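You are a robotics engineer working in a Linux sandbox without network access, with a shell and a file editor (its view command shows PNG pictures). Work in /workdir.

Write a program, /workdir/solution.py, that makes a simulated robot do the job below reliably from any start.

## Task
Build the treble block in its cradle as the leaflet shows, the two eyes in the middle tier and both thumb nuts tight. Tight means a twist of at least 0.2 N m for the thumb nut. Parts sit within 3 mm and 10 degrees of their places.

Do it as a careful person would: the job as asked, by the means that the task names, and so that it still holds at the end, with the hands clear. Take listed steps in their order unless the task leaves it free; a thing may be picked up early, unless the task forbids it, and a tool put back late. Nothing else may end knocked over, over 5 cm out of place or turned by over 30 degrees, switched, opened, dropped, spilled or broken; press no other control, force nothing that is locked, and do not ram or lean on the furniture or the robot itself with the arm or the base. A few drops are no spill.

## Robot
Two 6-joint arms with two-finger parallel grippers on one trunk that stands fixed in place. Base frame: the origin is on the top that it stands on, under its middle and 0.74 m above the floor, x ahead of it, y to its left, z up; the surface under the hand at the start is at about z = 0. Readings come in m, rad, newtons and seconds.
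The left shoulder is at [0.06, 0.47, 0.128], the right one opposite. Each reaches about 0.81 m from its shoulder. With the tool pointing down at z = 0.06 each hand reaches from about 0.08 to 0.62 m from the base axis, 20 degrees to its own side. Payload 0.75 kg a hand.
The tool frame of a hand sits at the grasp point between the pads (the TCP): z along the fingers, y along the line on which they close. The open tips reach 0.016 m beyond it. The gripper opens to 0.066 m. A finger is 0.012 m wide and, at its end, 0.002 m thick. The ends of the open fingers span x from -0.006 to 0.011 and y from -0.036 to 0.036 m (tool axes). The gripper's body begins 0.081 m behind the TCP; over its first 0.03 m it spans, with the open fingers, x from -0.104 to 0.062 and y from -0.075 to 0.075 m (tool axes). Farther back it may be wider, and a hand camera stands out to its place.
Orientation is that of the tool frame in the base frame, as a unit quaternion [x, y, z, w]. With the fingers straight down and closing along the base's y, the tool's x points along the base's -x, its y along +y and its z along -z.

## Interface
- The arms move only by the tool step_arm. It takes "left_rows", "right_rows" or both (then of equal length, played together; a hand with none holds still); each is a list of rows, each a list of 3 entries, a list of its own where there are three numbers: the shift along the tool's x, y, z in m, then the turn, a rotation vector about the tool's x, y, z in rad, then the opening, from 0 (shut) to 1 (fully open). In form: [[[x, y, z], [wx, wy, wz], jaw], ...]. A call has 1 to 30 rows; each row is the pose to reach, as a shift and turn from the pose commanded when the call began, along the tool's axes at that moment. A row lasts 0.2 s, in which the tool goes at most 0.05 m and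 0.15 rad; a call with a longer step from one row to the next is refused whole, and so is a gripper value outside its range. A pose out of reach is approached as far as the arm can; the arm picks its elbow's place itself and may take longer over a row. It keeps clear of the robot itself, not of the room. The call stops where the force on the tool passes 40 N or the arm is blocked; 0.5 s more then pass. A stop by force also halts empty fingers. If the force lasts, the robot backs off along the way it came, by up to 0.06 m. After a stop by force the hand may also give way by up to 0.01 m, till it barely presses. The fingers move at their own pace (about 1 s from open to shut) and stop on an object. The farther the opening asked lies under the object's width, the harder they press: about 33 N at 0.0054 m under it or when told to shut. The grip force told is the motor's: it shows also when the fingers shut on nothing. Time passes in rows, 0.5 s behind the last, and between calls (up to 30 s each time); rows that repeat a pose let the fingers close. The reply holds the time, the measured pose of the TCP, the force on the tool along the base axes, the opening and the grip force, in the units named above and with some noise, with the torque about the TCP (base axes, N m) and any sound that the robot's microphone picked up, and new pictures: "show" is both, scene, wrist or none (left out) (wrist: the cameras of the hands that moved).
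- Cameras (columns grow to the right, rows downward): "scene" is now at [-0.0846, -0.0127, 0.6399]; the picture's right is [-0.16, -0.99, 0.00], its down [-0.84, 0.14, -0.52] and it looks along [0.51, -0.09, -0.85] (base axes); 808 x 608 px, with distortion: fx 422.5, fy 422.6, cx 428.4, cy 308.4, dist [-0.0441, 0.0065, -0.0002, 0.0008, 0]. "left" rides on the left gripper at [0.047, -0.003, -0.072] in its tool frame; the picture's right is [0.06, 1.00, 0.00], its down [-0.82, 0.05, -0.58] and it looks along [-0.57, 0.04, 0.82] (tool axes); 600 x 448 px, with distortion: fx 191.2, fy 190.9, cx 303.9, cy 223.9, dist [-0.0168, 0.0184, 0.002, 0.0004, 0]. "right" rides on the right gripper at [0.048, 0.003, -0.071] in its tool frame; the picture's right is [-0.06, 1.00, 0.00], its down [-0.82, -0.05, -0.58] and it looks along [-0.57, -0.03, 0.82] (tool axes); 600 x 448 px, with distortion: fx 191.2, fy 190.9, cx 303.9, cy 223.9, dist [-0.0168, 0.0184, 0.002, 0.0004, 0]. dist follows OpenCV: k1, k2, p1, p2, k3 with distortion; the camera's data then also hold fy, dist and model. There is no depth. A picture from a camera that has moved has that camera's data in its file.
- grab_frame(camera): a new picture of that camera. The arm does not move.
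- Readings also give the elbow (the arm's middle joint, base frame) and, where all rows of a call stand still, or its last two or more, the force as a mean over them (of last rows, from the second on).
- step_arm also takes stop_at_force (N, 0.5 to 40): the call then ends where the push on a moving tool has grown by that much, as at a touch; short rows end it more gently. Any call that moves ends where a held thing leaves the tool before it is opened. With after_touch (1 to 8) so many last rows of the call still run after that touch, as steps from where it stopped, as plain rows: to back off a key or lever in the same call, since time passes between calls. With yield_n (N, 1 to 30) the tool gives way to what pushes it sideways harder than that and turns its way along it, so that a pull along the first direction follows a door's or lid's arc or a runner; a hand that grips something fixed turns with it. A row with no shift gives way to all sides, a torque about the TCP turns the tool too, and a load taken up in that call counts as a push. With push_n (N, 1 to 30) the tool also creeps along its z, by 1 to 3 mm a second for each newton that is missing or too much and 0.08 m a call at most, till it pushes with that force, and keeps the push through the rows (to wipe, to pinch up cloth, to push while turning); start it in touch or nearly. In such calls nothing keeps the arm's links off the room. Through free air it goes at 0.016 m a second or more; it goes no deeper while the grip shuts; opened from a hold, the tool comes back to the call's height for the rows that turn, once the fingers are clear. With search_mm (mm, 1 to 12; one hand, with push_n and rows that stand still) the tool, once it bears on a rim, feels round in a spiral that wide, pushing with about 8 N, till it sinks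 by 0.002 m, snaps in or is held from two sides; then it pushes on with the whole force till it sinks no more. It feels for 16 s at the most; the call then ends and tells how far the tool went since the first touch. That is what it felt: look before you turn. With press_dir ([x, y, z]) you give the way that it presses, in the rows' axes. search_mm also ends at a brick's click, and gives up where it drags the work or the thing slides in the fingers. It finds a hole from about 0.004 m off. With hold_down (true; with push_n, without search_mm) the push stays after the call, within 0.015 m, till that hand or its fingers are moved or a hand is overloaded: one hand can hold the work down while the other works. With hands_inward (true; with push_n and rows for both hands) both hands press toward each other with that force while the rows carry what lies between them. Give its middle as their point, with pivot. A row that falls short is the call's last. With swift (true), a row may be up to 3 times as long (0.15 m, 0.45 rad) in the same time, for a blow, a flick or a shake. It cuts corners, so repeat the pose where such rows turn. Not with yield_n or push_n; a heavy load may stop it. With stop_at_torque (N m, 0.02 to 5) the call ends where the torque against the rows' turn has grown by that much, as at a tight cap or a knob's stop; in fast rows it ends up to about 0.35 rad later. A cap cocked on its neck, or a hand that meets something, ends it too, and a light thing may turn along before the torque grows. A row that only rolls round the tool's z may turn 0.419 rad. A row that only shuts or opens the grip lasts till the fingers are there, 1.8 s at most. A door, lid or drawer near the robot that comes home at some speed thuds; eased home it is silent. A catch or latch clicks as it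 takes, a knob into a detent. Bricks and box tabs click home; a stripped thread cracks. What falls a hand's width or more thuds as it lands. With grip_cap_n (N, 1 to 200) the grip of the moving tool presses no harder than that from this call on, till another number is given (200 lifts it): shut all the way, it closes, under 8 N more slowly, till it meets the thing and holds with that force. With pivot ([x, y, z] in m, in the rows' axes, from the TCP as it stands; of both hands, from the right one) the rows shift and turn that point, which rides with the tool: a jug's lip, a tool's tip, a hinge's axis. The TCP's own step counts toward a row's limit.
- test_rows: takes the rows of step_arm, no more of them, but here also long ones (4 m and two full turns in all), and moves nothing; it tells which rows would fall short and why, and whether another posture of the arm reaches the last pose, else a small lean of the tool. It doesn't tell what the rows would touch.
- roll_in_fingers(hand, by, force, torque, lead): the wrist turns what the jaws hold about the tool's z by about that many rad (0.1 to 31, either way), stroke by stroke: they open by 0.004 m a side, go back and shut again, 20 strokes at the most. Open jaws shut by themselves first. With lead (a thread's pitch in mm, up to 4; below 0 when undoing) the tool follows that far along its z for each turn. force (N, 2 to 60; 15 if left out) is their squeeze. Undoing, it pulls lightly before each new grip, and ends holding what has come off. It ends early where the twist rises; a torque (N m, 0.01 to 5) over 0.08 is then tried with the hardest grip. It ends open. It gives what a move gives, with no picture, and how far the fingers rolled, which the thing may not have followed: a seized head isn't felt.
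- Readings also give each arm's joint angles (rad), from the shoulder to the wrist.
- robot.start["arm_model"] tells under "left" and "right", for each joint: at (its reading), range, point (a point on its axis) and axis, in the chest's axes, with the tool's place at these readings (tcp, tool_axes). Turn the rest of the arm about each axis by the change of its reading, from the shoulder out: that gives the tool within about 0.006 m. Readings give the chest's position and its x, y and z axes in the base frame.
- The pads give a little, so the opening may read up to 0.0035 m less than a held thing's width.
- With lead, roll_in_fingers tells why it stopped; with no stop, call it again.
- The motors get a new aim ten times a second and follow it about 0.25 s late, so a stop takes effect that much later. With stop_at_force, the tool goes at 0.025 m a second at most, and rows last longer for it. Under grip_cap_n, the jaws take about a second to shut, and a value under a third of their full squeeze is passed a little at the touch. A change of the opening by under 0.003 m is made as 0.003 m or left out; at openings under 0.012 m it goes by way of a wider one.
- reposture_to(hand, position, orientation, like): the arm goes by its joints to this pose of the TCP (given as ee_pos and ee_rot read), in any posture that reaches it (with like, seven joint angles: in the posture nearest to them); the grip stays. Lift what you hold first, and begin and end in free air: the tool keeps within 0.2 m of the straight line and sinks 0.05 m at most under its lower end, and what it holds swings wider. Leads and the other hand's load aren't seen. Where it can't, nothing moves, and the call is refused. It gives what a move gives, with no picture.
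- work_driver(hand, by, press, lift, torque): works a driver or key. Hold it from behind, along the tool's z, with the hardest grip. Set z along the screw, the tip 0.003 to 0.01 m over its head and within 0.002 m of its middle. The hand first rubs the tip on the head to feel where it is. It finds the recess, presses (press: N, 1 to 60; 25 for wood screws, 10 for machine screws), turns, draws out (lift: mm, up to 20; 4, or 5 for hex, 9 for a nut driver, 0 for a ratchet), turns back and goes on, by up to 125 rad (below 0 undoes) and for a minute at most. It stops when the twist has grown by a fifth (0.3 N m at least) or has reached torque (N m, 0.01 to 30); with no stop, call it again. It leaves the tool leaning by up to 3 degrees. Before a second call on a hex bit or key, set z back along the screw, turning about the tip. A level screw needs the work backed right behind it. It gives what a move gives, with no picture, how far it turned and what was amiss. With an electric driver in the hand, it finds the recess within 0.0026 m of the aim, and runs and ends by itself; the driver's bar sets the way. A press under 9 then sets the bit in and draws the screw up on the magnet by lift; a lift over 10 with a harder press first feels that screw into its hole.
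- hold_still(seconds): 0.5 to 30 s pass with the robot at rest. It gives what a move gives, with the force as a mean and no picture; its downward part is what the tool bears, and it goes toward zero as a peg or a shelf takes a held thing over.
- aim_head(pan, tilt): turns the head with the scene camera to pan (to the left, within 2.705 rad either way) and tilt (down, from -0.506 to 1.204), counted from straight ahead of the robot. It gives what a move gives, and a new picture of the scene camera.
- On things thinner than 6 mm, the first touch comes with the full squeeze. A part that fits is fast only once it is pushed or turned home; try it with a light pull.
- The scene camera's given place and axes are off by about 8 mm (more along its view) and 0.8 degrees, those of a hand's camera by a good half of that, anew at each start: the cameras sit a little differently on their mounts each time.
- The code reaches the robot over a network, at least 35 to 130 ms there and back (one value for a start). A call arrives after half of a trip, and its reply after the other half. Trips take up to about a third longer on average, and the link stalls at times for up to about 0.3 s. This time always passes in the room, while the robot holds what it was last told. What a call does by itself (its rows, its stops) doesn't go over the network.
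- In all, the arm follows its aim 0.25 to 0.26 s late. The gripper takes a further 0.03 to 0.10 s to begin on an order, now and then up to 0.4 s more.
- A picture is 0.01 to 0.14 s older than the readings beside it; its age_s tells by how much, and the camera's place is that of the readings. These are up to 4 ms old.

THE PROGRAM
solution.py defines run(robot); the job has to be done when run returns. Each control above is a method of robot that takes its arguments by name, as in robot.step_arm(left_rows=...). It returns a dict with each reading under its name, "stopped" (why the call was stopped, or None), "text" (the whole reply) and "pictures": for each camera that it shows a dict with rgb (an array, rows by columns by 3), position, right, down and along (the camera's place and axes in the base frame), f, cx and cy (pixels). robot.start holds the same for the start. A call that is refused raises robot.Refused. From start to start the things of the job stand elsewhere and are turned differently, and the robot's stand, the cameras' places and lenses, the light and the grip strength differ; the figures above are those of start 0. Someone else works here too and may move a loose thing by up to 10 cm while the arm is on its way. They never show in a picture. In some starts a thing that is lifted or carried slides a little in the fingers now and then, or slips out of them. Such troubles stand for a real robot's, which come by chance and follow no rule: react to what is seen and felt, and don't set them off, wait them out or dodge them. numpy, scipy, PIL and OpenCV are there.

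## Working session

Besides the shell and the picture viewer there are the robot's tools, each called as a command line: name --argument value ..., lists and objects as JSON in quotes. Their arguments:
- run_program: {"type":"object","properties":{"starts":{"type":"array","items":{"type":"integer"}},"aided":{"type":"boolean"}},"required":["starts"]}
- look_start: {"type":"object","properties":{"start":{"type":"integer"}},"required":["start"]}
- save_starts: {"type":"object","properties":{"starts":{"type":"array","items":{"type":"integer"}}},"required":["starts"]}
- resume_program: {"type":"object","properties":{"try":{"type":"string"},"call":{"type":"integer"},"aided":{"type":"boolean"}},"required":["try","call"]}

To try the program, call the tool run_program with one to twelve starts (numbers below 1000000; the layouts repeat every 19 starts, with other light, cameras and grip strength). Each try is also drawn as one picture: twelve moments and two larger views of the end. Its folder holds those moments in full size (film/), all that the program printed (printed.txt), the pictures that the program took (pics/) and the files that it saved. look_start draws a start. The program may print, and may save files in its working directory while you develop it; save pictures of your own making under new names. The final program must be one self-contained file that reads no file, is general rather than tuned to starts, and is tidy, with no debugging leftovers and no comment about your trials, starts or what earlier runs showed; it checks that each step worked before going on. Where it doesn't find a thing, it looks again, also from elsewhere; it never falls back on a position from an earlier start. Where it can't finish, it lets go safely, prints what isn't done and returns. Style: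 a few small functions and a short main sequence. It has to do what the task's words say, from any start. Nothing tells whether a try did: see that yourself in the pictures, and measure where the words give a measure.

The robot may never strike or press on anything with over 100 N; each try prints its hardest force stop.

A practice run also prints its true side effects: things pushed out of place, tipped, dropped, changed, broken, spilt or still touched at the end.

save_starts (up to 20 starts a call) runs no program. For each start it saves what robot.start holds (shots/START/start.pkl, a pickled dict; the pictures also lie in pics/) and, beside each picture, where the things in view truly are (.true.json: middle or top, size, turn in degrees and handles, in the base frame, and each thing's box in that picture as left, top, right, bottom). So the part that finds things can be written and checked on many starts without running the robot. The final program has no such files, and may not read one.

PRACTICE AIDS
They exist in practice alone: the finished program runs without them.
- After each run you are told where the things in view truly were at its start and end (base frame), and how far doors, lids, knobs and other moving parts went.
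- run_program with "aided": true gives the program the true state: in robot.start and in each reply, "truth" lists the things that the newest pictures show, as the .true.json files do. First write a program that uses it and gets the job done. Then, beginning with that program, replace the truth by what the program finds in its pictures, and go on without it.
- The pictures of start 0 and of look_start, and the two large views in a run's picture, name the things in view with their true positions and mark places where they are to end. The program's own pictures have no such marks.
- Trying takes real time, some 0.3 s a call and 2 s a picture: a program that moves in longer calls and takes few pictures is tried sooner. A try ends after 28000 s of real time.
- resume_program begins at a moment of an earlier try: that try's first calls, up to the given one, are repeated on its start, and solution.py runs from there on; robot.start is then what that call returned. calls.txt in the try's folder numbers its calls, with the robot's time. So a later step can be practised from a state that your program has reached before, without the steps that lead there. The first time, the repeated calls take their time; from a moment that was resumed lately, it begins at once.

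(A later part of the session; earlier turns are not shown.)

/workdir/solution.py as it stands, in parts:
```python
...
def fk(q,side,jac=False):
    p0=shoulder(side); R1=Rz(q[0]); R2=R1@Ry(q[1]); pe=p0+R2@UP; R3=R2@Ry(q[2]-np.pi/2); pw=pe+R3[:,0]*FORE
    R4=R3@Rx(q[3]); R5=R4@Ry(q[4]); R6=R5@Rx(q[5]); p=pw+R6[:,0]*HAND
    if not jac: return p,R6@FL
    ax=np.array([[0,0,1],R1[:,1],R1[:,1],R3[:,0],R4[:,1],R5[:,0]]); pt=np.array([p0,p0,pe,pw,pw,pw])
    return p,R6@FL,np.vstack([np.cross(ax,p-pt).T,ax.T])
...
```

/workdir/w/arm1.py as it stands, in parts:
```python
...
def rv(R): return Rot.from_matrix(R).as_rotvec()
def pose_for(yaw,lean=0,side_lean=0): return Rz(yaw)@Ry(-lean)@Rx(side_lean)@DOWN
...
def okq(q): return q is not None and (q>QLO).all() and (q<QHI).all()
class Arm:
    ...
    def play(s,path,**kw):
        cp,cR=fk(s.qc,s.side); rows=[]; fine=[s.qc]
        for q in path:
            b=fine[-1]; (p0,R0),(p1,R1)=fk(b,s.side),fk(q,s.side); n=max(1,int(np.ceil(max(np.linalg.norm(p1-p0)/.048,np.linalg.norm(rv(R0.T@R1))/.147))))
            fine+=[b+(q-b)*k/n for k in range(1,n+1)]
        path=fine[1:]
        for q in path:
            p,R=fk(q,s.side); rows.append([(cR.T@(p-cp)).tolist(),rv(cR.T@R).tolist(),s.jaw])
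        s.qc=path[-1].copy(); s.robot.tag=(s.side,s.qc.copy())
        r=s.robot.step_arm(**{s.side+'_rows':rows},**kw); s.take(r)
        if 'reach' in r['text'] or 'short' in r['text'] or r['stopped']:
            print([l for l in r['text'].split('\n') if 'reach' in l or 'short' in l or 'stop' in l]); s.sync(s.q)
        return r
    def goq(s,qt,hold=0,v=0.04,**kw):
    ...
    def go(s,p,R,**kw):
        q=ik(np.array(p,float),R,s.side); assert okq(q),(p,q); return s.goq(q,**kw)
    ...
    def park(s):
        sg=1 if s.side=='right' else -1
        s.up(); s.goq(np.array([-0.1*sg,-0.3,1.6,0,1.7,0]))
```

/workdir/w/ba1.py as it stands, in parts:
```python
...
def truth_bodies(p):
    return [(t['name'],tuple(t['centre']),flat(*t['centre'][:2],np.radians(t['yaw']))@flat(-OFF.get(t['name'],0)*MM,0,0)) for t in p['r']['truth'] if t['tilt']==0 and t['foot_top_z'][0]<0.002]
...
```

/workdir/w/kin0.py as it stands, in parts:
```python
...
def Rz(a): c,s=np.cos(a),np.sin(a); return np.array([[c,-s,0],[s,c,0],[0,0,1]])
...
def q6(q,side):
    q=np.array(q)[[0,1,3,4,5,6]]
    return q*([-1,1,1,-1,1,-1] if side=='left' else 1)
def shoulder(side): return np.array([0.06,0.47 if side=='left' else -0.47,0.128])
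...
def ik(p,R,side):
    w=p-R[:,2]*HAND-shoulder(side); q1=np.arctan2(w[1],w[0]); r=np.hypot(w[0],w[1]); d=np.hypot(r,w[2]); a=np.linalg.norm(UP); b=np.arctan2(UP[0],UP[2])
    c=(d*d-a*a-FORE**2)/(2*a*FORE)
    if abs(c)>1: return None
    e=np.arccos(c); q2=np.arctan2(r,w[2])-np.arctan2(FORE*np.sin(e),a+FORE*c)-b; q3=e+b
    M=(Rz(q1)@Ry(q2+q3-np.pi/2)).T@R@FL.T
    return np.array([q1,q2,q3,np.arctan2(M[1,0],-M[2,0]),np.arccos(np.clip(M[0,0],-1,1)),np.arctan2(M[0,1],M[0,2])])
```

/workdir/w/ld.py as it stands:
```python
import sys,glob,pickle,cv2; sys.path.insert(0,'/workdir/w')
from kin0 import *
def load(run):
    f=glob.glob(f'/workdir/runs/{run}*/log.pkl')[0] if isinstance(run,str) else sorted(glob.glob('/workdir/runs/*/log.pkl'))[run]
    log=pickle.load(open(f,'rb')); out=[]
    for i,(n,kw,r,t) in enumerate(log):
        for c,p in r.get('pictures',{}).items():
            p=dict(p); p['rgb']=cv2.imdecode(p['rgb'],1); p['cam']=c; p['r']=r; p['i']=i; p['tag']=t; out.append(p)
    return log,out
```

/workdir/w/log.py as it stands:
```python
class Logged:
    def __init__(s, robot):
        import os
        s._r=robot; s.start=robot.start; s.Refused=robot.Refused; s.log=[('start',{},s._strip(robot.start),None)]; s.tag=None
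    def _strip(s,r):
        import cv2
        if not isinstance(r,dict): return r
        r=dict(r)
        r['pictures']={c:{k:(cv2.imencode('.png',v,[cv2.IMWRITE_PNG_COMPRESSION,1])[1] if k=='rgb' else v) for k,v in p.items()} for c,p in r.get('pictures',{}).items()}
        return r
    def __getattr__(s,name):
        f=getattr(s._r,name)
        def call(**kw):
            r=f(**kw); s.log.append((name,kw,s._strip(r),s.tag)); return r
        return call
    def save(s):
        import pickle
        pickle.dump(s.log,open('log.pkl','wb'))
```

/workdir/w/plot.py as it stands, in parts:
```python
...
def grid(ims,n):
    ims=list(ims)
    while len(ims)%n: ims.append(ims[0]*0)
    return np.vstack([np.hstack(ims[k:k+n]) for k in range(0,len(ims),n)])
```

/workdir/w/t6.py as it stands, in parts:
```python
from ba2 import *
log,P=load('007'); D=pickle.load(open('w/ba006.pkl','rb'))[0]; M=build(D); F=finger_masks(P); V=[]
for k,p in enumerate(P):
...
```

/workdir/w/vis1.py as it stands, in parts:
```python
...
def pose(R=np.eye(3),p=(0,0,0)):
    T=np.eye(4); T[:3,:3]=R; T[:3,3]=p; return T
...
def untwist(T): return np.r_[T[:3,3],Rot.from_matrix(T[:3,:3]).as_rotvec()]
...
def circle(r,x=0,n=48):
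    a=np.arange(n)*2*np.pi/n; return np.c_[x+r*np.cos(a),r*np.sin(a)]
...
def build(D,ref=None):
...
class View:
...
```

View /workdir/w/a.png

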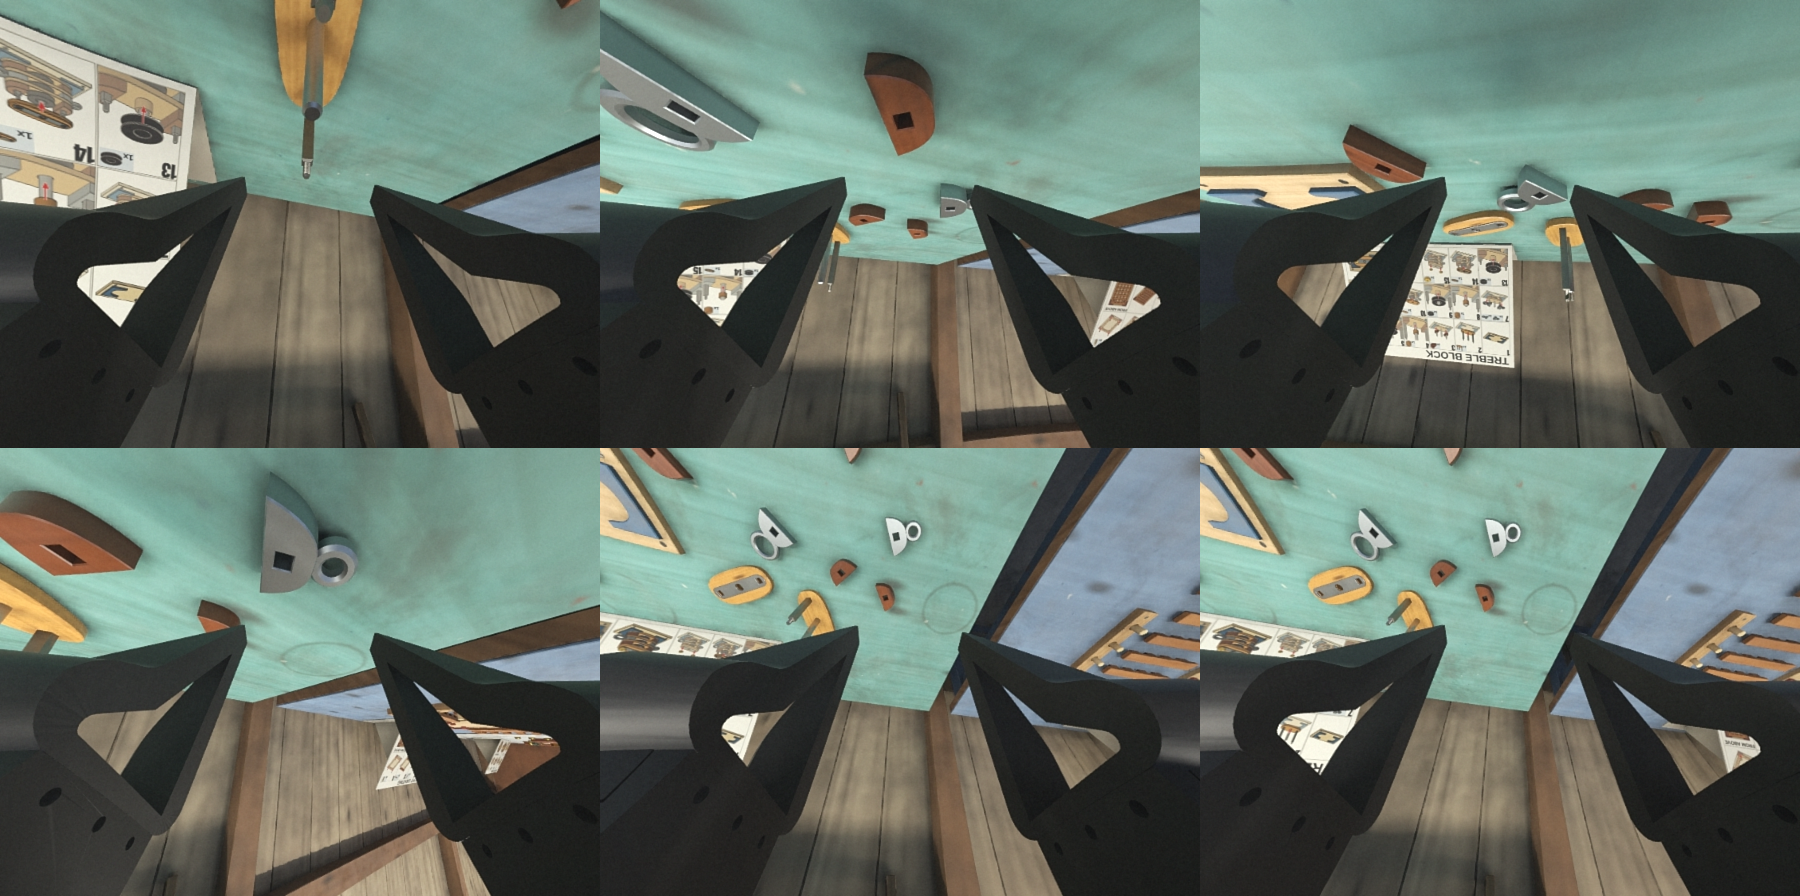

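```bash
cd /workdir; cat w/kin0.py w/log.py w/arm1.py > solution.py; cat >> solution.py <<'E'
def run(robot):
    robot=Logged(robot)
    try: main(robot)
    finally: robot.save()
def main(robot):
    A={s:Arm(robot,s) for s in ('left','right')}
    for a in A.values(): a.park()
    a=A['right']; eye=np.array([-0.07,0,0.66])
    c=np.array([0.2,-0.05,0.5]); d=(c-eye)*[1,0,1]; d/=np.linalg.norm(d); z=np.array([0,1.,0])
    R0=np.c_[d,np.cross(z,d),z]
    for roll in (-np.pi/2,0,np.pi/2,np.pi,-np.pi/4):
        q=ik(c+z*.06,R0@Rz(roll),'right'); print(roll,q,okq(q))
        if not okq(q): continue
        a.goq(q,hold=2); robot.aim_head(pan=0,tilt=0.54)
        a.jaw=0.; a.play([a.qc]*7,show='scene'); a.jaw=1.; a.play([a.qc]*7)
E
python3 - <<'E'
import json,glob,collections
c=collections.Counter()
for f in glob.glob('/workdir/shots/*/pics/*scene.true.json')+glob.glob('/workdir/shots/*/*scene.true.json'):
    d=json.load(open(f)); d=d if isinstance(d,list) else d.get('things',d)
    for t in d: c[(t['name'],t['tilt'],tuple(t['foot_top_z']),tuple(t['size']))]+=1
for k,v in sorted(c.items()): print(k,v)
E
```

```text
('block partition', 0, (0.0, 0.01), (0.126, 0.058, 0.01)) 38
('block sheave', 0, (0.0, 0.016), (0.052, 0.052, 0.016)) 57
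('bolted cheek', 0, (0.0, 0.109), (0.126, 0.058, 0.109)) 19
('large eye spacer', 0, (0.0, 0.017), (0.067, 0.053, 0.017)) 19
('sheave bush', 0, (0.0, 0.016), (0.02, 0.02, 0.016)) 57
('small eye spacer', 0, (0.0, 0.017), (0.053, 0.053, 0.017)) 19
('strapped cheek', 0, (0.0, 0.014), (0.126, 0.058, 0.014)) 19
('wooden spacer', 0, (0.0, 0.017), (0.028, 0.053, 0.017)) 76
```

run_program --starts '[4]'

```text
start 4: the program crashed; ended at 35 s after 11 calls; force stops 0; side effects: none; picture: runs/010_start4/film.png
truly, at the start (base frame, m): bolted cheek middle [0.453, 0.21, 0.054], turned 56.0 degrees; wooden spacer middle [0.219, 0.405, 0.009], turned 115.0 degrees; wooden spacer middle [0.235, -0.009, 0.009], turned 28.0 degrees; sheave bush middle [0.111, 0.096, 0.008], turned 167.0 degrees; block sheave middle [0.303, 0.24, 0.008], turned 20.0 degrees; block partition middle [0.198, 0.13, 0.005], turned -67.0 degrees; large eye spacer middle [0.486, 0.346, 0.009], turned 142.0 degrees; small eye spacer middle [0.504, 0.462, 0.009], turned -20.0 degrees; sheave bush middle [0.491, 0.104, 0.008], turned 79.0 degrees; block sheave middle [0.378, -0.187, 0.008], turned -102.0 degrees; block partition middle [0.172, -0.271, 0.005], turned -127.0 degrees; wooden spacer middle [0.367, 0.486, 0.009], turned 50.0 degrees; wooden spacer middle [0.109, 0.276, 0.009], turned 144.0 degrees; sheave bush middle [0.444, -0.163, 0.008], turned 140.0 degrees; block sheave middle [0.373, -0.078, 0.008], turned -128.0 degrees; strapped cheek middle [0.333, 0.367, 0.007], turned 6.0 degrees
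truly, at the end (base frame, m): bolted cheek middle [0.453, 0.21, 0.054], turned 56.0 degrees; wooden spacer middle [0.219, 0.405, 0.009], turned 115.0 degrees; wooden spacer middle [0.235, -0.009, 0.009], turned 28.0 degrees; sheave bush middle [0.111, 0.096, 0.008], turned 167.0 degrees; block sheave middle [0.303, 0.24, 0.008], turned 20.0 degrees; block partition middle [0.198, 0.13, 0.005], turned -67.0 degrees; large eye spacer middle [0.486, 0.346, 0.009], turned 142.0 degrees; small eye spacer middle [0.504, 0.462, 0.009], turned -20.0 degrees; sheave bush middle [0.491, 0.104, 0.008], turned 79.0 degrees; block sheave middle [0.378, -0.187, 0.008], turned -102.0 degrees; block partition middle [0.172, -0.271, 0.005], turned -127.0 degrees; wooden spacer middle [0.367, 0.486, 0.009], turned 50.0 degrees; wooden spacer middle [0.109, 0.276, 0.009], turned 144.0 degrees; sheave bush middle [0.444, -0.163, 0.008], turned 140.0 degrees; block sheave middle [0.373, -0.078, 0.008], turned -128.0 degrees; strapped cheek middle [0.333, 0.367, 0.007], turned 6.0 degrees
-1.5707963267948966 [ 1.1076 -0.1277  1.4737  1.1511  0.5113  2.5787] True
0 [ 1.1076 -0.1277  1.4737  1.1511  0.5113 -2.1337] True
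Traceback (most recent call last):
  File "solution.py", line 102, in run
    try: main(robot)
         ~~~~^^^^^^^
  File "solution.py", line 113, in main
    a.goq(q,hold=2); robot.aim_head(pan=0,tilt=0.54)
    ~~~~~^^^^^^^^^^
  File "solution.py", line 78, in goq
    while len(path)>30: s.play(path[:30]); path=path[30:]
                        ~~~~~~^^^^^^^^^^^
  File "solution.py", line 68, in play
    r=s.robot.step_arm(**{s.side+'_rows':rows},**kw); s.take(r)
  File "solution.py", line 40, in call
    r=f(**kw); s.log.append((name,kw,s._strip(r),s.tag)); return r
Refused: the rows must be a list of 1 to 30 entries
```

```bash
cd /workdir; python3 - <<'E'
s=open('solution.py').read()
s=s.replace("""        path=fine[1:]
""","""        path=fine[1:]
        while len(path)>30: s.play(path[:30]); path=path[30:]; cp,cR=fk(s.qc,s.side)
""")
open('solution.py','w').write(s)
s=open('w/arm1.py').read()
s=s.replace("""        path=fine[1:]
""","""        path=fine[1:]
        while len(path)>30: s.play(path[:30]); path=path[30:]; cp,cR=fk(s.qc,s.side)
""")
open('w/arm1.py','w').write(s)
E
```

```text
(no output)
```

run_program --starts '[4]'

```text
start 4: the program ran to its end; ended at 89 s after 28 calls; force stops 0; side effects: none; picture: runs/011_start4/film.png
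truly, at the start (base frame, m): bolted cheek middle [0.453, 0.21, 0.054], turned 56.0 degrees; wooden spacer middle [0.219, 0.405, 0.009], turned 115.0 degrees; wooden spacer middle [0.235, -0.009, 0.009], turned 28.0 degrees; sheave bush middle [0.111, 0.096, 0.008], turned 167.0 degrees; block sheave middle [0.303, 0.24, 0.008], turned 20.0 degrees; block partition middle [0.198, 0.13, 0.005], turned -67.0 degrees; large eye spacer middle [0.486, 0.346, 0.009], turned 142.0 degrees; small eye spacer middle [0.504, 0.462, 0.009], turned -20.0 degrees; sheave bush middle [0.491, 0.104, 0.008], turned 79.0 degrees; block sheave middle [0.378, -0.187, 0.008], turned -102.0 degrees; block partition middle [0.172, -0.271, 0.005], turned -127.0 degrees; wooden spacer middle [0.367, 0.486, 0.009], turned 50.0 degrees; wooden spacer middle [0.109, 0.276, 0.009], turned 144.0 degrees; sheave bush middle [0.444, -0.163, 0.008], turned 140.0 degrees; block sheave middle [0.373, -0.078, 0.008], turned -128.0 degrees; strapped cheek middle [0.333, 0.367, 0.007], turned 6.0 degrees
truly, at the end (base frame, m): bolted cheek middle [0.453, 0.21, 0.054], turned 56.0 degrees; wooden spacer middle [0.219, 0.405, 0.009], turned 115.0 degrees; wooden spacer middle [0.235, -0.009, 0.009], turned 28.0 degrees; block sheave middle [0.303, 0.24, 0.008], turned 20.0 degrees; block partition middle [0.198, 0.13, 0.005], turned -67.0 degrees; large eye spacer middle [0.486, 0.346, 0.009], turned 142.0 degrees; small eye spacer middle [0.504, 0.462, 0.009], turned -20.0 degrees; sheave bush middle [0.491, 0.104, 0.008], turned 79.0 degrees; block sheave middle [0.378, -0.187, 0.008], turned -102.0 degrees; block partition middle [0.172, -0.271, 0.005], turned -127.0 degrees; wooden spacer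 middle [0.367, 0.486, 0.009], turned 50.0 degrees; wooden spacer middle [0.109, 0.276, 0.009], turned 144.0 degrees; sheave bush middle [0.444, -0.163, 0.008], turned 140.0 degrees; block sheave middle [0.373, -0.078, 0.008], turned -128.0 degrees; strapped cheek middle [0.333, 0.367, 0.007], turned 6.0 degrees; thumb nut middle [0.328, -0.328, 0.007], turned 136.0 degrees
-1.5707963267948966 [ 1.1076 -0.1277  1.4737  1.1511  0.5113  2.5787] True
0 [ 1.1076 -0.1277  1.4737  1.1511  0.5113 -2.1337] True
1.5707963267948966 [ 1.1076 -0.1277  1.4737  1.1511  0.5113 -0.5629] True
3.141592653589793 [ 1.1076 -0.1277  1.4737  1.1511  0.5113  1.0079] True
-0.7853981633974483 [ 1.1076 -0.1277  1.4737  1.1511  0.5113 -2.9191] True
```

```bash
cd /workdir; cat > w/t9.py <<'E'
from ba1 import *
log,P=load('011')
P=[p for p in P if p['cam']=='scene'][1:]
ims=[]
for p in P:
    v=View(p); r=p['r']; T=pose(*fk(q6(r['right_joint angles'],'right'),'right')[::-1])
    c=v.px(app(inv(v.T)@T,np.array([0,0,-.07]))).astype(int); x0,y0=max(0,c[0]-170),max(0,c[1]-170)
    im=cv2.resize((255*(p['rgb'][y0:y0+340,x0:x0+340,::-1]/255.)**.6).astype(np.uint8),None,fx=2,fy=2,interpolation=cv2.INTER_CUBIC)
    f=lambda a:tuple(np.round((v.px(app(inv(v.T)@T,np.array(a)*MM))-[x0,y0])*2).astype(int))
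    for a,col in (([20,0,0],(0,0,255)),([0,20,0],(0,255,0)),([0,0,16],(255,0,0))): cv2.line(im,f([0,0,0]),f(a),col,1)
    cv2.circle(im,f([48,3,-71]),4,(0,255,255),1)
    ims.append(cv2.resize(im,(680,680)))
cv2.imwrite('w/a.png',grid([ims[k] for k in (0,2,4,6,1,8)],3))
E
python3 w/t9.py
```

```text
(no output)
```

View /workdir/w/a.png

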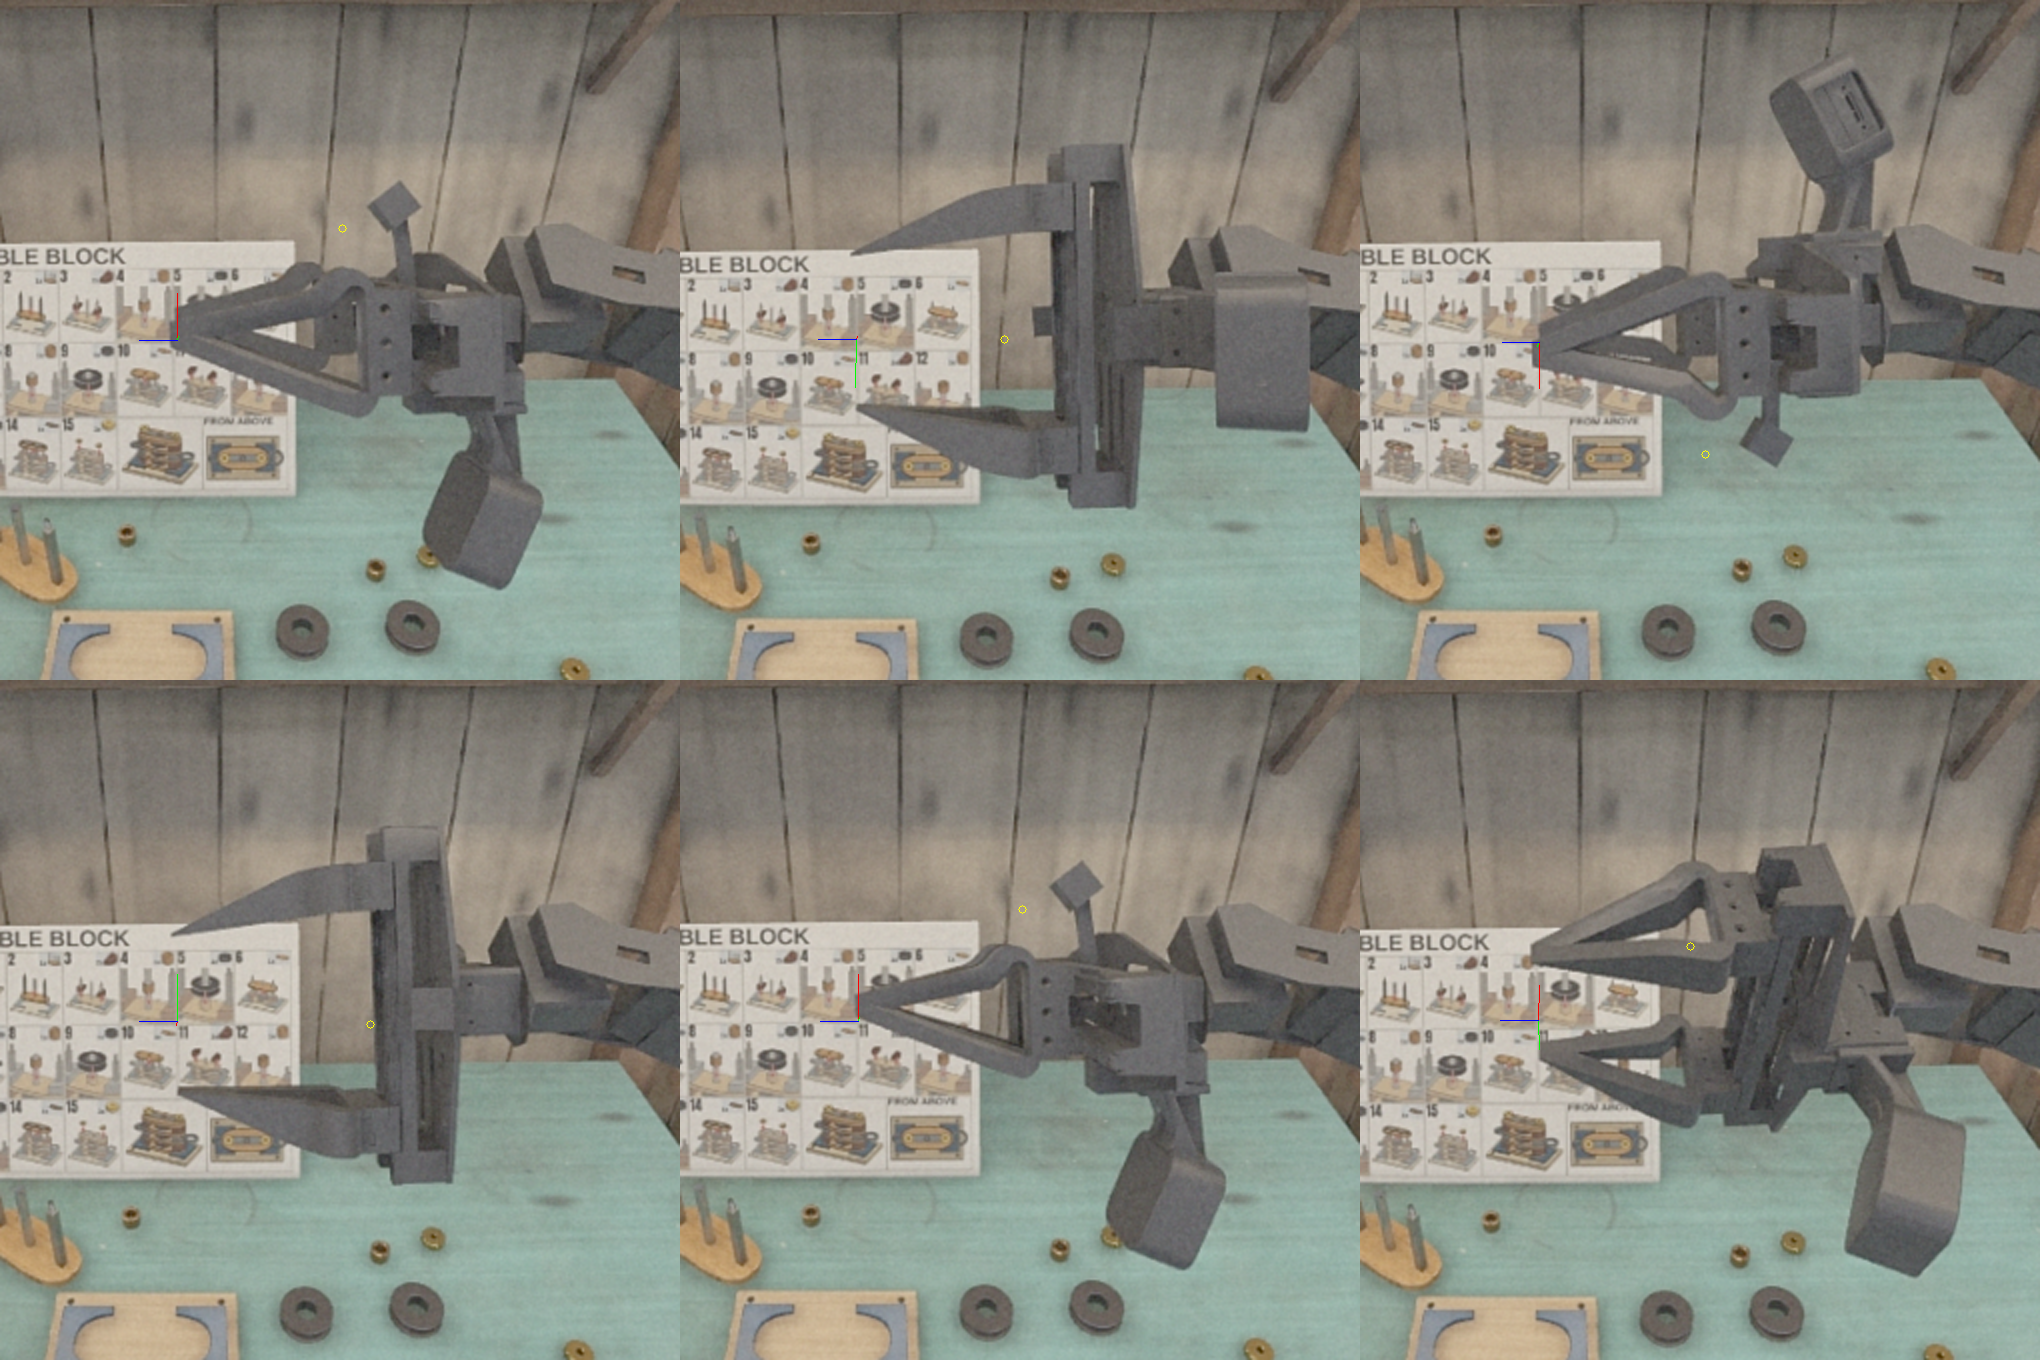

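```bash
cd /workdir
cat > w/t9.py <<'E'
from ba1 import *
ims=[]
for k in range(19):
    s=pickle.load(open(f'shots/{k}/start.pkl','rb')); p=s['pictures']['scene']; v=View(p)
    x,y=np.meshgrid(np.arange(750,-50,-2.5),np.arange(750,-750,-2.5),indexing='ij'); uv=v.px(app(inv(v.T),np.dstack([x,y,x*0+8])*MM)).astype(np.float32)
    ims.append(cv2.remap(p['rgb'][...,::-1].copy(),uv,None,cv2.INTER_CUBIC))
cv2.imwrite('w/a.png',grid(ims[:12],3))
print(s.keys(), p.keys())
E
python3 w/t9.py
```

```text
dict_keys(['stopped', 'text', 't', 'left_ee_pos', 'left_ee_rot', 'left_contact_force', 'left_wrist_torque', 'left_gripper_width', 'left_grasp_force', 'left_joint angles', 'left_elbow', 'right_ee_pos', 'right_ee_rot', 'right_contact_force', 'right_wrist_torque', 'right_gripper_width', 'right_grasp_force', 'right_joint angles', 'right_elbow', 'chest position', 'chest axes', 'head pan, tilt', 'pictures', 'arm_model']) dict_keys(['position', 'right', 'down', 'along', 'f', 'cx', 'cy', 'fy', 'dist', 'model', 'age_s', 'rgb'])
```

View /workdir/w/a.png

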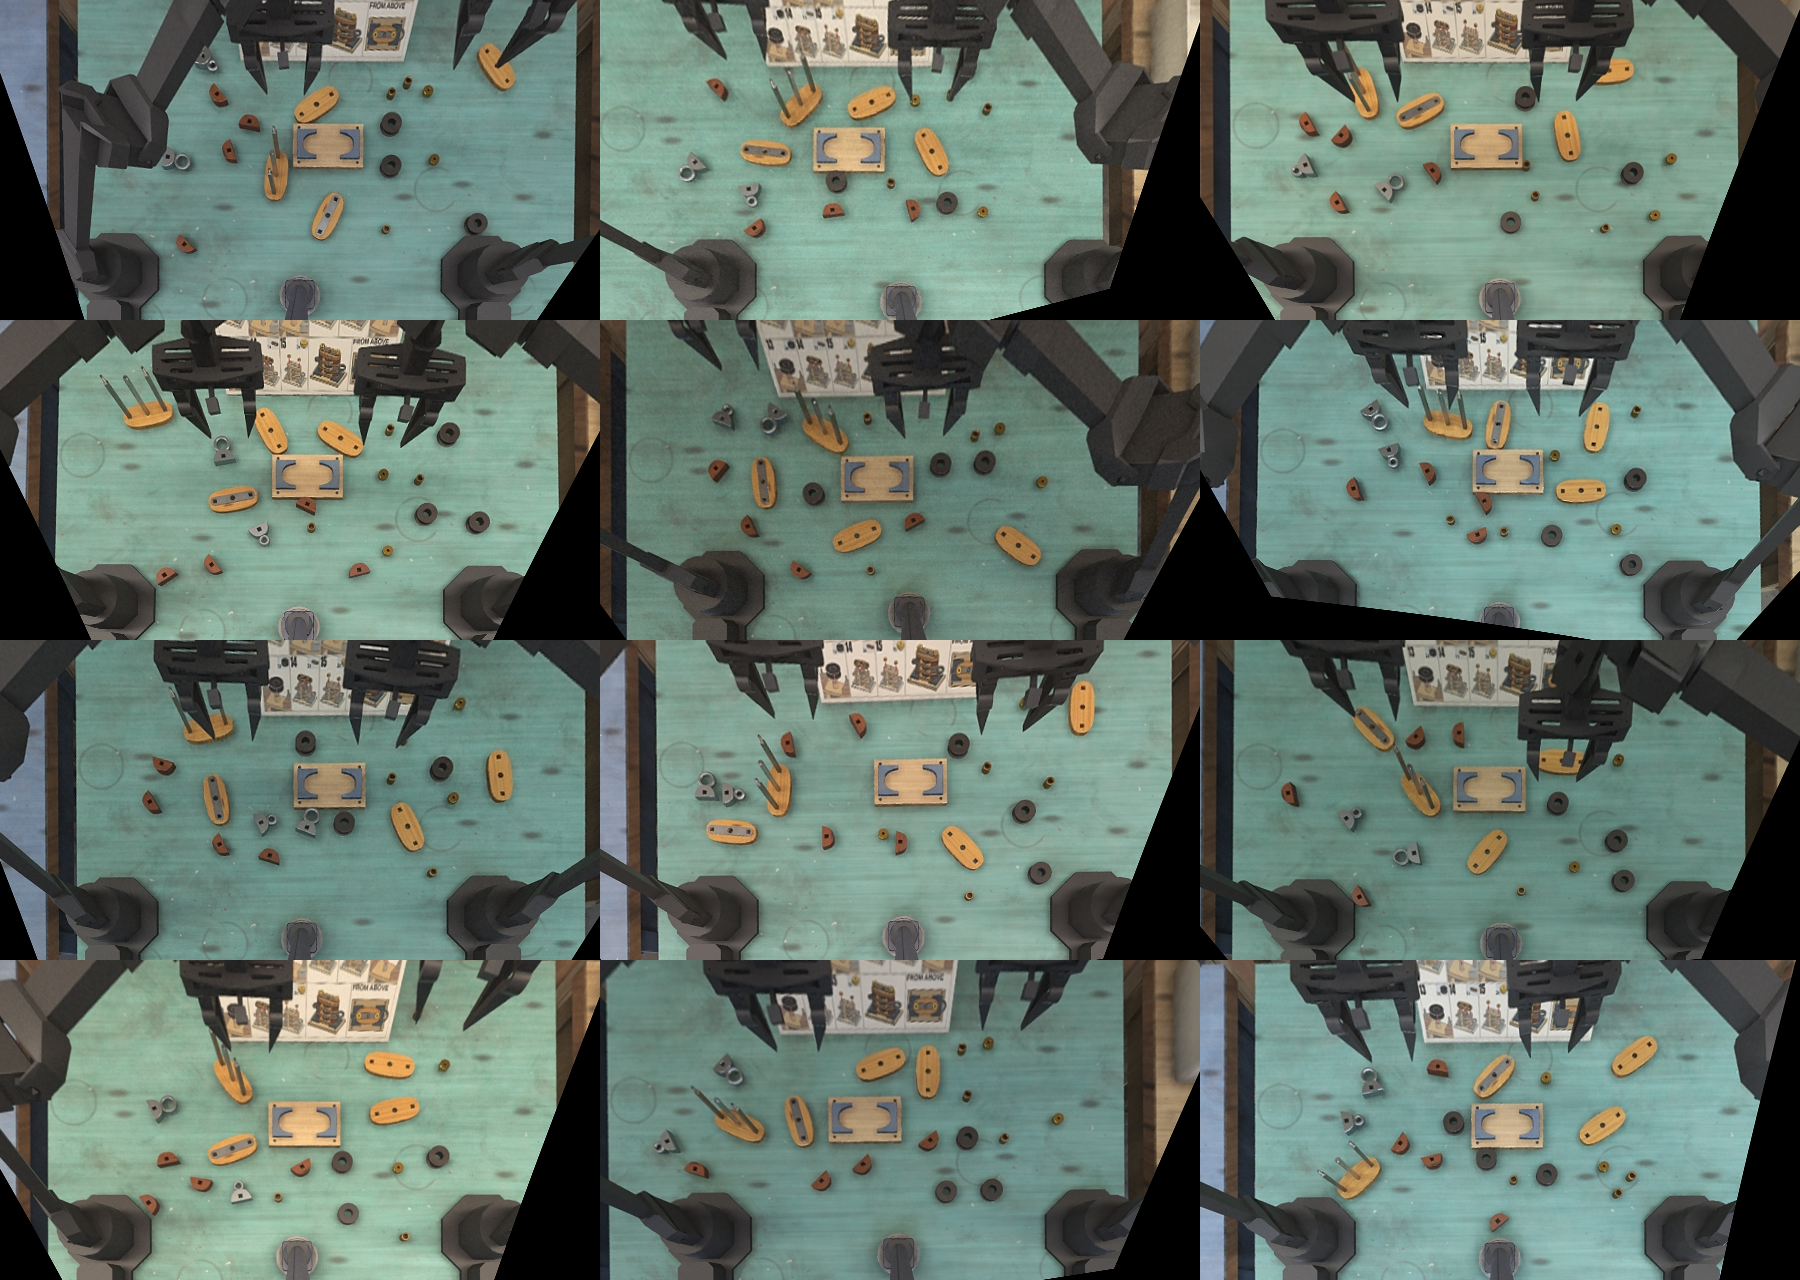

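```bash
cd /workdir; cat > w/t9.py <<'E'
from ba1 import *
import json,glob
D=pickle.load(open('w/ba006.pkl','rb'))[0]; M=build(D)
print(glob.glob('shots/0/*')+glob.glob('shots/0/*/*'))
out={}
for k in range(19):
    s=pickle.load(open(f'shots/{k}/start.pkl','rb')); p=s['pictures']['scene']; v=View(p)
    tr=json.load(open((glob.glob(f'shots/{k}/*/*scene.true.json')+glob.glob(f'shots/{k}/*scene.true.json'))[0])); tr=tr if isinstance(tr,list) else tr['things']
    p['r']={'truth':tr}; B=truth_bodies(p)
    import ba1
    # camera fit on all bodies
    bodies=[(M[n],T) for n,c,T in B]
    src=open('w/ba1.py').read().replace('<0.45','<2'); ns={}; exec(src,ns)
    g=ns['fit_cam'](v,bodies,sig=(.008,.012)); print(k,round(g,2),untwist(inv(v.read)@v.T)*1000, round(p['f']))
    out[k]=(v.T,B)
    for n,c,T in B:
        d=np.hypot(T[0,3]-.06,abs(T[1,3])-.47)
        if d<.22 or d>.58: print('     ',n,c,round(d,3))
pickle.dump(out,open('w/scenecams.pkl','wb'))
E
python3 w/t9.py
```

```text
['shots/0/start.pkl', 'shots/0/pics', 'shots/0/pics/000_scene.png', 'shots/0/pics/000_left.json', 'shots/0/pics/000_left.png', 'shots/0/pics/000_scene.json', 'shots/0/pics/000_scene.true.json', 'shots/0/pics/000_right.true.json', 'shots/0/pics/000_right.png', 'shots/0/pics/000_left.true.json', 'shots/0/pics/000_right.json']
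0 0.84 [  0.4588  -9.7296 -24.6654  -9.9571   1.4889  -7.7465] 422
      small eye spacer (0.599, 0.236, 0.009) 0.592
      block partition (0.496, -0.04, 0.005) 0.612
      wooden spacer (0.13, 0.298, 0.009) 0.187
      block sheave (0.192, -0.455, 0.008) 0.133
1 0.84 [ 3.968  -9.2661 -3.8787  2.7663 -2.3217 -0.5027] 347
      block sheave (0.599, -0.167, 0.008) 0.618
      block partition (0.511, 0.073, 0.005) 0.601
      wooden spacer (0.186, 0.364, 0.009) 0.165
      sheave bush (0.53, -0.128, 0.008) 0.581
2 0.82 [-4.3247 -3.5978 -6.5457  0.4406 11.7623  0.7725] 463
      block sheave (0.511, -0.069, 0.008) 0.603
      wooden spacer (0.244, 0.404, 0.009) 0.196
3 0.83 [  2.1061 -11.3991  -1.0778  17.8296  -1.5528  -2.942 ] 462
      block partition (0.509, 0.075, 0.005) 0.598
      block sheave (0.272, -0.454, 0.008) 0.213
      wooden spacer (0.135, 0.34, 0.009) 0.15
4 0.87 [ -9.2953   6.39    -9.0346  -4.8885 -16.9082   8.2207] 375
      wooden spacer (0.219, 0.405, 0.009) 0.173
      wooden spacer (0.109, 0.276, 0.009) 0.201
5 0.84 [ 5.2649 -6.709  -6.4793 11.8236 -6.4321  0.5031] 387
      block sheave (0.151, -0.333, 0.008) 0.164
      strapped cheek (0.509, 0.005, 0.007) 0.646
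6 0.83 [ 1.3234 -7.8331 -6.1631 -7.3598 -5.9031  3.8194] 373
      sheave bush (0.17, -0.328, 0.008) 0.18
      block sheave (0.497, -0.01, 0.008) 0.634
7 0.89 [  4.4198   4.4882  -1.6515   3.0266 -12.1566  12.7676] 384
      wooden spacer (0.536, 0.106, 0.009) 0.598
      block sheave (0.16, -0.338, 0.008) 0.166
      strapped cheek (0.273, 0.431, 0.007) 0.217
8 0.83 [ 0.9392 -9.4996  5.022   0.8554 -3.4278 -4.9002] 393
      wooden spacer (0.525, 0.109, 0.009) 0.589
      sheave bush (0.556, -0.168, 0.008) 0.581
      block sheave (0.162, -0.305, 0.008) 0.194
      wooden spacer (0.115, 0.352, 0.009) 0.131
9 0.81 [ 1.6484  3.0224 -6.426   2.5378 10.5792 -0.6577] 447
      wooden spacer (0.141, 0.365, 0.009) 0.132
      sheave bush (0.055, -0.271, 0.008) 0.199
      sheave bush (0.62, -0.308, 0.008) 0.583
10 0.87 [ 9.1365 11.9595 -2.991   1.6621 -2.1272  8.8761] 352
      block partition (0.478, 0.039, 0.005) 0.6
      wooden spacer (0.221, 0.497, 0.009) 0.162
11 0.88 [ 6.9203  0.4796 -5.2978  4.693  -5.8421  4.3411] 381
      bolted cheek (0.21, 0.355, 0.054) 0.189
      sheave bush (0.211, -0.33, 0.008) 0.206
      sheave bush (0.168, -0.296, 0.008) 0.205
      strapped cheek (0.466, 0.012, 0.007) 0.612
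12 0.86 [  1.6784  -2.9417 -11.6579  -7.0088  10.47     4.8841] 421
      sheave bush (0.123, -0.33, 0.008) 0.154
      small eye spacer (0.211, 0.483, 0.009) 0.156
      wooden spacer (0.101, 0.314, 0.009) 0.161
13 0.85 [-0.4199 -2.45    3.22   11.7213 -8.6939 -7.0085] 413
      sheave bush (0.244, -0.416, 0.008) 0.192
      block sheave (0.519, 0.008, 0.008) 0.651
      strapped cheek (0.201, 0.308, 0.007) 0.215
14 0.89 [-0.9492 -4.24    3.8115  3.2717 -6.9229 -6.323 ] 405
      wooden spacer (0.485, -0.058, 0.009) 0.593
      block sheave (0.232, -0.369, 0.008) 0.199
      wooden spacer (0.458, 0.033, 0.009) 0.591
      sheave bush (0.09, -0.338, 0.008) 0.135
      strapped cheek (0.583, 0.149, 0.007) 0.614
15 0.81 [ -3.2052   1.041   -6.3157  14.5141  -7.0078 -12.0226] 405
      large eye spacer (0.631, 0.34, 0.009) 0.604
      block sheave (0.604, -0.253, 0.008) 0.586
      strapped cheek (0.509, -0.026, 0.007) 0.631
16 0.87 [ 5.3903  6.6987 -0.3511 -0.7144 15.5443 11.4558] 352
      sheave bush (0.172, -0.353, 0.008) 0.162
      block sheave (0.111, -0.256, 0.008) 0.22
      wooden spacer (0.476, 0.007, 0.009) 0.622
      sheave bush (0.622, -0.303, 0.008) 0.586
17 0.88 [ -1.1836 -10.4023 -16.0634  -4.9598   6.068   -9.2287] 352
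18 0.86 [  4.7954   2.4301 -21.4378   5.208   -8.8082  -4.0902] 362
      sheave bush (0.189, -0.317, 0.008) 0.2
      block partition (0.506, -0.074, 0.005) 0.596
      wooden spacer (0.611, 0.253, 0.009) 0.592
```

```bash
cd /workdir; cat w/kin0.py w/log.py w/arm1.py > solution.py; cat >> solution.py <<'E'
def run(robot):
    robot=Logged(robot)
    try: main(robot)
    finally: robot.save()
def main(robot):
    A={s:Arm(robot,s) for s in ('left','right')}
    for a in A.values(): a.park()
    a=A['left']; out=[]
    for az in (-1.1,-0.2):
        u=np.array([np.cos(az),np.sin(az),0]); b=shoulder('left')*[1,1,0]
        a.go(b+u*.32+[0,0,.2],pose_for(az)); cp,cR=fk(a.qc,'left')
        row=lambda p,R:[(cR.T@(p-cp)).tolist(),rv(cR.T@R).tolist(),1.0]
        for lean in (20,0,-15,-30,-45):
            for roll in ((0,45,90,135,165) if az<-1 else (0,90)):
                R=pose_for(az,np.radians(lean))@Rz(np.radians(roll)); 
                rows=[row(b+u*.32+[0,0,.1],pose_for(az)@Rz(np.radians(roll))),row(b+u*.27+[0,0,.018],R)]+[row(b+u*r+[0,0,.018],R) for r in np.arange(.26,.085,-.01)]
                r=robot.test_rows(left_rows=rows); print(az,lean,roll,r['text'][:330].replace('\n',' | '))
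    print({k:v for k,v in r.items() if k!='text'})
E
```

```text
(no output)
```

run_program --starts '[9]'

```text
start 9: the program ran to its end; ended at 30 s after 42 calls; force stops 0; side effects: none; picture: runs/012_start9/film.png
truly, at the start (base frame, m): bolted cheek middle [0.45, 0.158, 0.054], turned -144.0 degrees; wooden spacer middle [0.141, 0.365, 0.009], turned -53.0 degrees; wooden spacer middle [0.251, 0.323, 0.009], turned 12.0 degrees; sheave bush middle [0.055, -0.271, 0.008], turned 68.0 degrees; block sheave middle [0.257, -0.357, 0.008], turned 140.0 degrees; block partition middle [0.376, -0.248, 0.005], turned -78.0 degrees; large eye spacer middle [0.383, 0.332, 0.009], turned -65.0 degrees; small eye spacer middle [0.171, 0.143, 0.009], turned 12.0 degrees; sheave bush middle [0.155, 0.047, 0.008], turned 143.0 degrees; block sheave middle [0.113, -0.129, 0.008], turned 67.0 degrees; block partition middle [0.492, -0.236, 0.005], turned -98.0 degrees; wooden spacer middle [0.226, -0.015, 0.009], turned -151.0 degrees; wooden spacer middle [0.186, 0.24, 0.009], turned 171.0 degrees; sheave bush middle [0.62, -0.308, 0.008], turned 110.0 degrees; block sheave middle [0.243, -0.114, 0.008], turned -30.0 degrees; strapped cheek middle [0.276, 0.161, 0.007], turned -70.0 degrees
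truly, at the end (base frame, m): bolted cheek middle [0.45, 0.158, 0.054], turned -144.0 degrees; wooden spacer middle [0.141, 0.365, 0.009], turned -53.0 degrees; wooden spacer middle [0.251, 0.323, 0.009], turned 12.0 degrees; sheave bush middle [0.055, -0.271, 0.008], turned 68.0 degrees; block sheave middle [0.257, -0.357, 0.008], turned 140.0 degrees; block partition middle [0.376, -0.248, 0.005], turned -78.0 degrees; large eye spacer middle [0.383, 0.332, 0.009], turned -65.0 degrees; small eye spacer middle [0.171, 0.143, 0.009], turned 12.0 degrees; sheave bush middle [0.155, 0.047, 0.008], turned 143.0 degrees; block sheave middle [0.113, -0.129, 0.008], turned 67.0 degrees; block partition middle [0.492, -0.236, 0.005], turned -98.0 degrees; wooden spacer middle [0.226, -0.015, 0.009], turned -151.0 degrees; wooden spacer middle [0.186, 0.24, 0.009], turned 171.0 degrees; sheave bush middle [0.62, -0.308, 0.008], turned 110.0 degrees; block sheave middle [0.243, -0.114, 0.008], turned -30.0 degrees; strapped cheek middle [0.276, 0.161, 0.007], turned -70.0 degrees
short: row 16, 17, 18, 19, 20 (row 16: the arm would meet the robot's body; short by 0.008 m and 0.0 rad; no clear posture reaches the last pose from here)
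-1.1 -45 165 left hand would fall short: row 18, 19, 20 (row 18: the arm would meet the robot's body; short by 0.012 m and 0.0 rad; no clear posture reaches the last pose from here)
-0.2 20 0 left hand would fall short: row 10, 11, 12, 13, 14, 15, 16, 17, 18, 19, 20 (row 10: the arm would meet the robot's body; short by 0.01 m and 0.0 rad; no clear posture reaches the last pose from here)
-0.2 20 90 left hand would fall short: row 8, 9, 10, 11, 12, 13, 14, 15, 16, 17, 18, 19, 20 (row 8: the arm would meet the robot's body; short by 0.007 m and 0.0 rad; no clear posture reaches the last pose from here)
-0.2 0 0 left hand would fall short: row 16, 17, 18, 19, 20 (row 16: the arm would meet the robot's body; short by 0.009 m and 0.0 rad; no clear posture reaches the last pose from here)
-0.2 0 90 left hand would fall short: row 12, 13, 14, 15, 16, 17, 18, 19, 20 (row 12: the arm would meet the robot's body; short by 0.005 m and 0.0 rad; no clear posture reaches the last pose from here)
-0.2 -15 0 left hand would fall short: row 17, 18, 19, 20 (row 17: the arm would meet the robot's body; short by 0.005 m and 0.0 rad; no clear posture reaches the last pose from here)
-0.2 -15 90 left hand would fall short: row 14, 15, 16, 17, 18, 19, 20 (row 14: the arm would meet the robot's body; short by 0.01 m and 0.0 rad; no clear posture reaches the last pose from here)
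-0.2 -30 0 left hand would fall short: row 18, 19, 20 (row 18: the arm would meet the robot's body; short by 0.009 m and 0.0 rad; no clear posture reaches the last pose from here)
-0.2 -30 90 left hand would fall short: row 15, 16, 17, 18, 19, 20 (row 15: the arm would meet the robot's body; short by 0.011 m and 0.0 rad; no clear posture reaches the last pose from here)
-0.2 -45 0 left hand would fall short: row 18, 19, 20 (row 18: the arm would meet the robot's body; short by 0.006 m and 0.0 rad; no clear posture reaches the last pose from here)
-0.2 -45 90 left hand would fall short: row 15, 16, 17, 18, 19, 20 (row 15: the arm would meet the robot's body; short by 0.009 m and 0.0 rad; no clear posture reaches the last pose from here)
{'stopped': None, 'left hand would fall short': "row 15, 16, 17, 18, 19, 20 (row 15: the arm would meet the robot's body; short by 0.009 m and 0.0 rad; no clear posture reaches the last pose from here)", 'pictures': {}}
```

```bash
cd /workdir; python3 - <<'E'
import re
for l in open('runs/012_start9/printed.txt'):
    m=re.match(r'(\S+) (\S+) (\S+) .*?\(row (\d+): (.*?); short by (\S+)',l)
    if m: print(m[1],m[2],m[3],'min r %.3f'%(0.26-0.01*(int(m[4])-3)+float(m[6])),m[5])
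    else: print(l[:150])
E
```

```text
-1.1 20 0 min r 0.198 the arm would meet the robot's body
-1.1 20 45 min r 0.192 the arm would meet the robot's body
-1.1 20 90 min r 0.215 the arm would meet the robot's body
-1.1 20 135 min r 0.215 the arm would meet the robot's body
-1.1 20 165 min r 0.244 the arm would meet the robot's body
-1.1 0 0 min r 0.138 the arm would meet the robot's body
-1.1 0 45 min r 0.160 the arm would meet the robot's body
-1.1 0 90 min r 0.174 the arm would meet the robot's body
-1.1 0 135 min r 0.174 the arm would meet the robot's body
-1.1 0 165 min r 0.162 the arm would meet the robot's body
-1.1 -15 0 min r 0.124 the arm would meet the robot's body
-1.1 -15 45 min r 0.145 the arm would meet the robot's body
-1.1 -15 90 min r 0.159 the arm would meet the robot's body
-1.1 -15 135 min r 0.158 the arm would meet the robot's body
-1.1 -15 165 min r 0.133 the arm would meet the robot's body
-1.1 -30 0 min r 0.118 the arm would meet the robot's body
-1.1 -30 45 min r 0.131 the arm would meet the robot's body
-1.1 -30 90 min r 0.149 the arm would meet the robot's body
-1.1 -30 135 min r 0.142 the arm would meet the robot's body
-1.1 -30 165 min r 0.126 the arm would meet the robot's body
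-1.1 -45 0 min r 0.115 the arm would meet the robot's body
-1.1 -45 45 min r 0.130 the arm would meet the robot's body
-1.1 -45 90 min r 0.147 the arm would meet the robot's body
-1.1 -45 135 min r 0.138 the arm would meet the robot's body
-1.1 -45 165 min r 0.122 the arm would meet the robot's body
-0.2 20 0 min r 0.200 the arm would meet the robot's body
-0.2 20 90 min r 0.217 the arm would meet the robot's body
-0.2 0 0 min r 0.139 the arm would meet the robot's body
-0.2 0 90 min r 0.175 the arm would meet the robot's body
-0.2 -15 0 min r 0.125 the arm would meet the robot's body
-0.2 -15 90 min r 0.160 the arm would meet the robot's body
-0.2 -30 0 min r 0.119 the arm would meet the robot's body
-0.2 -30 90 min r 0.151 the arm would meet the robot's body
-0.2 -45 0 min r 0.116 the arm would meet the robot's body
-0.2 -45 90 min r 0.149 the arm would meet the robot's body
{'stopped': None, 'left min r 0.149 the arm would meet the robot's body
```

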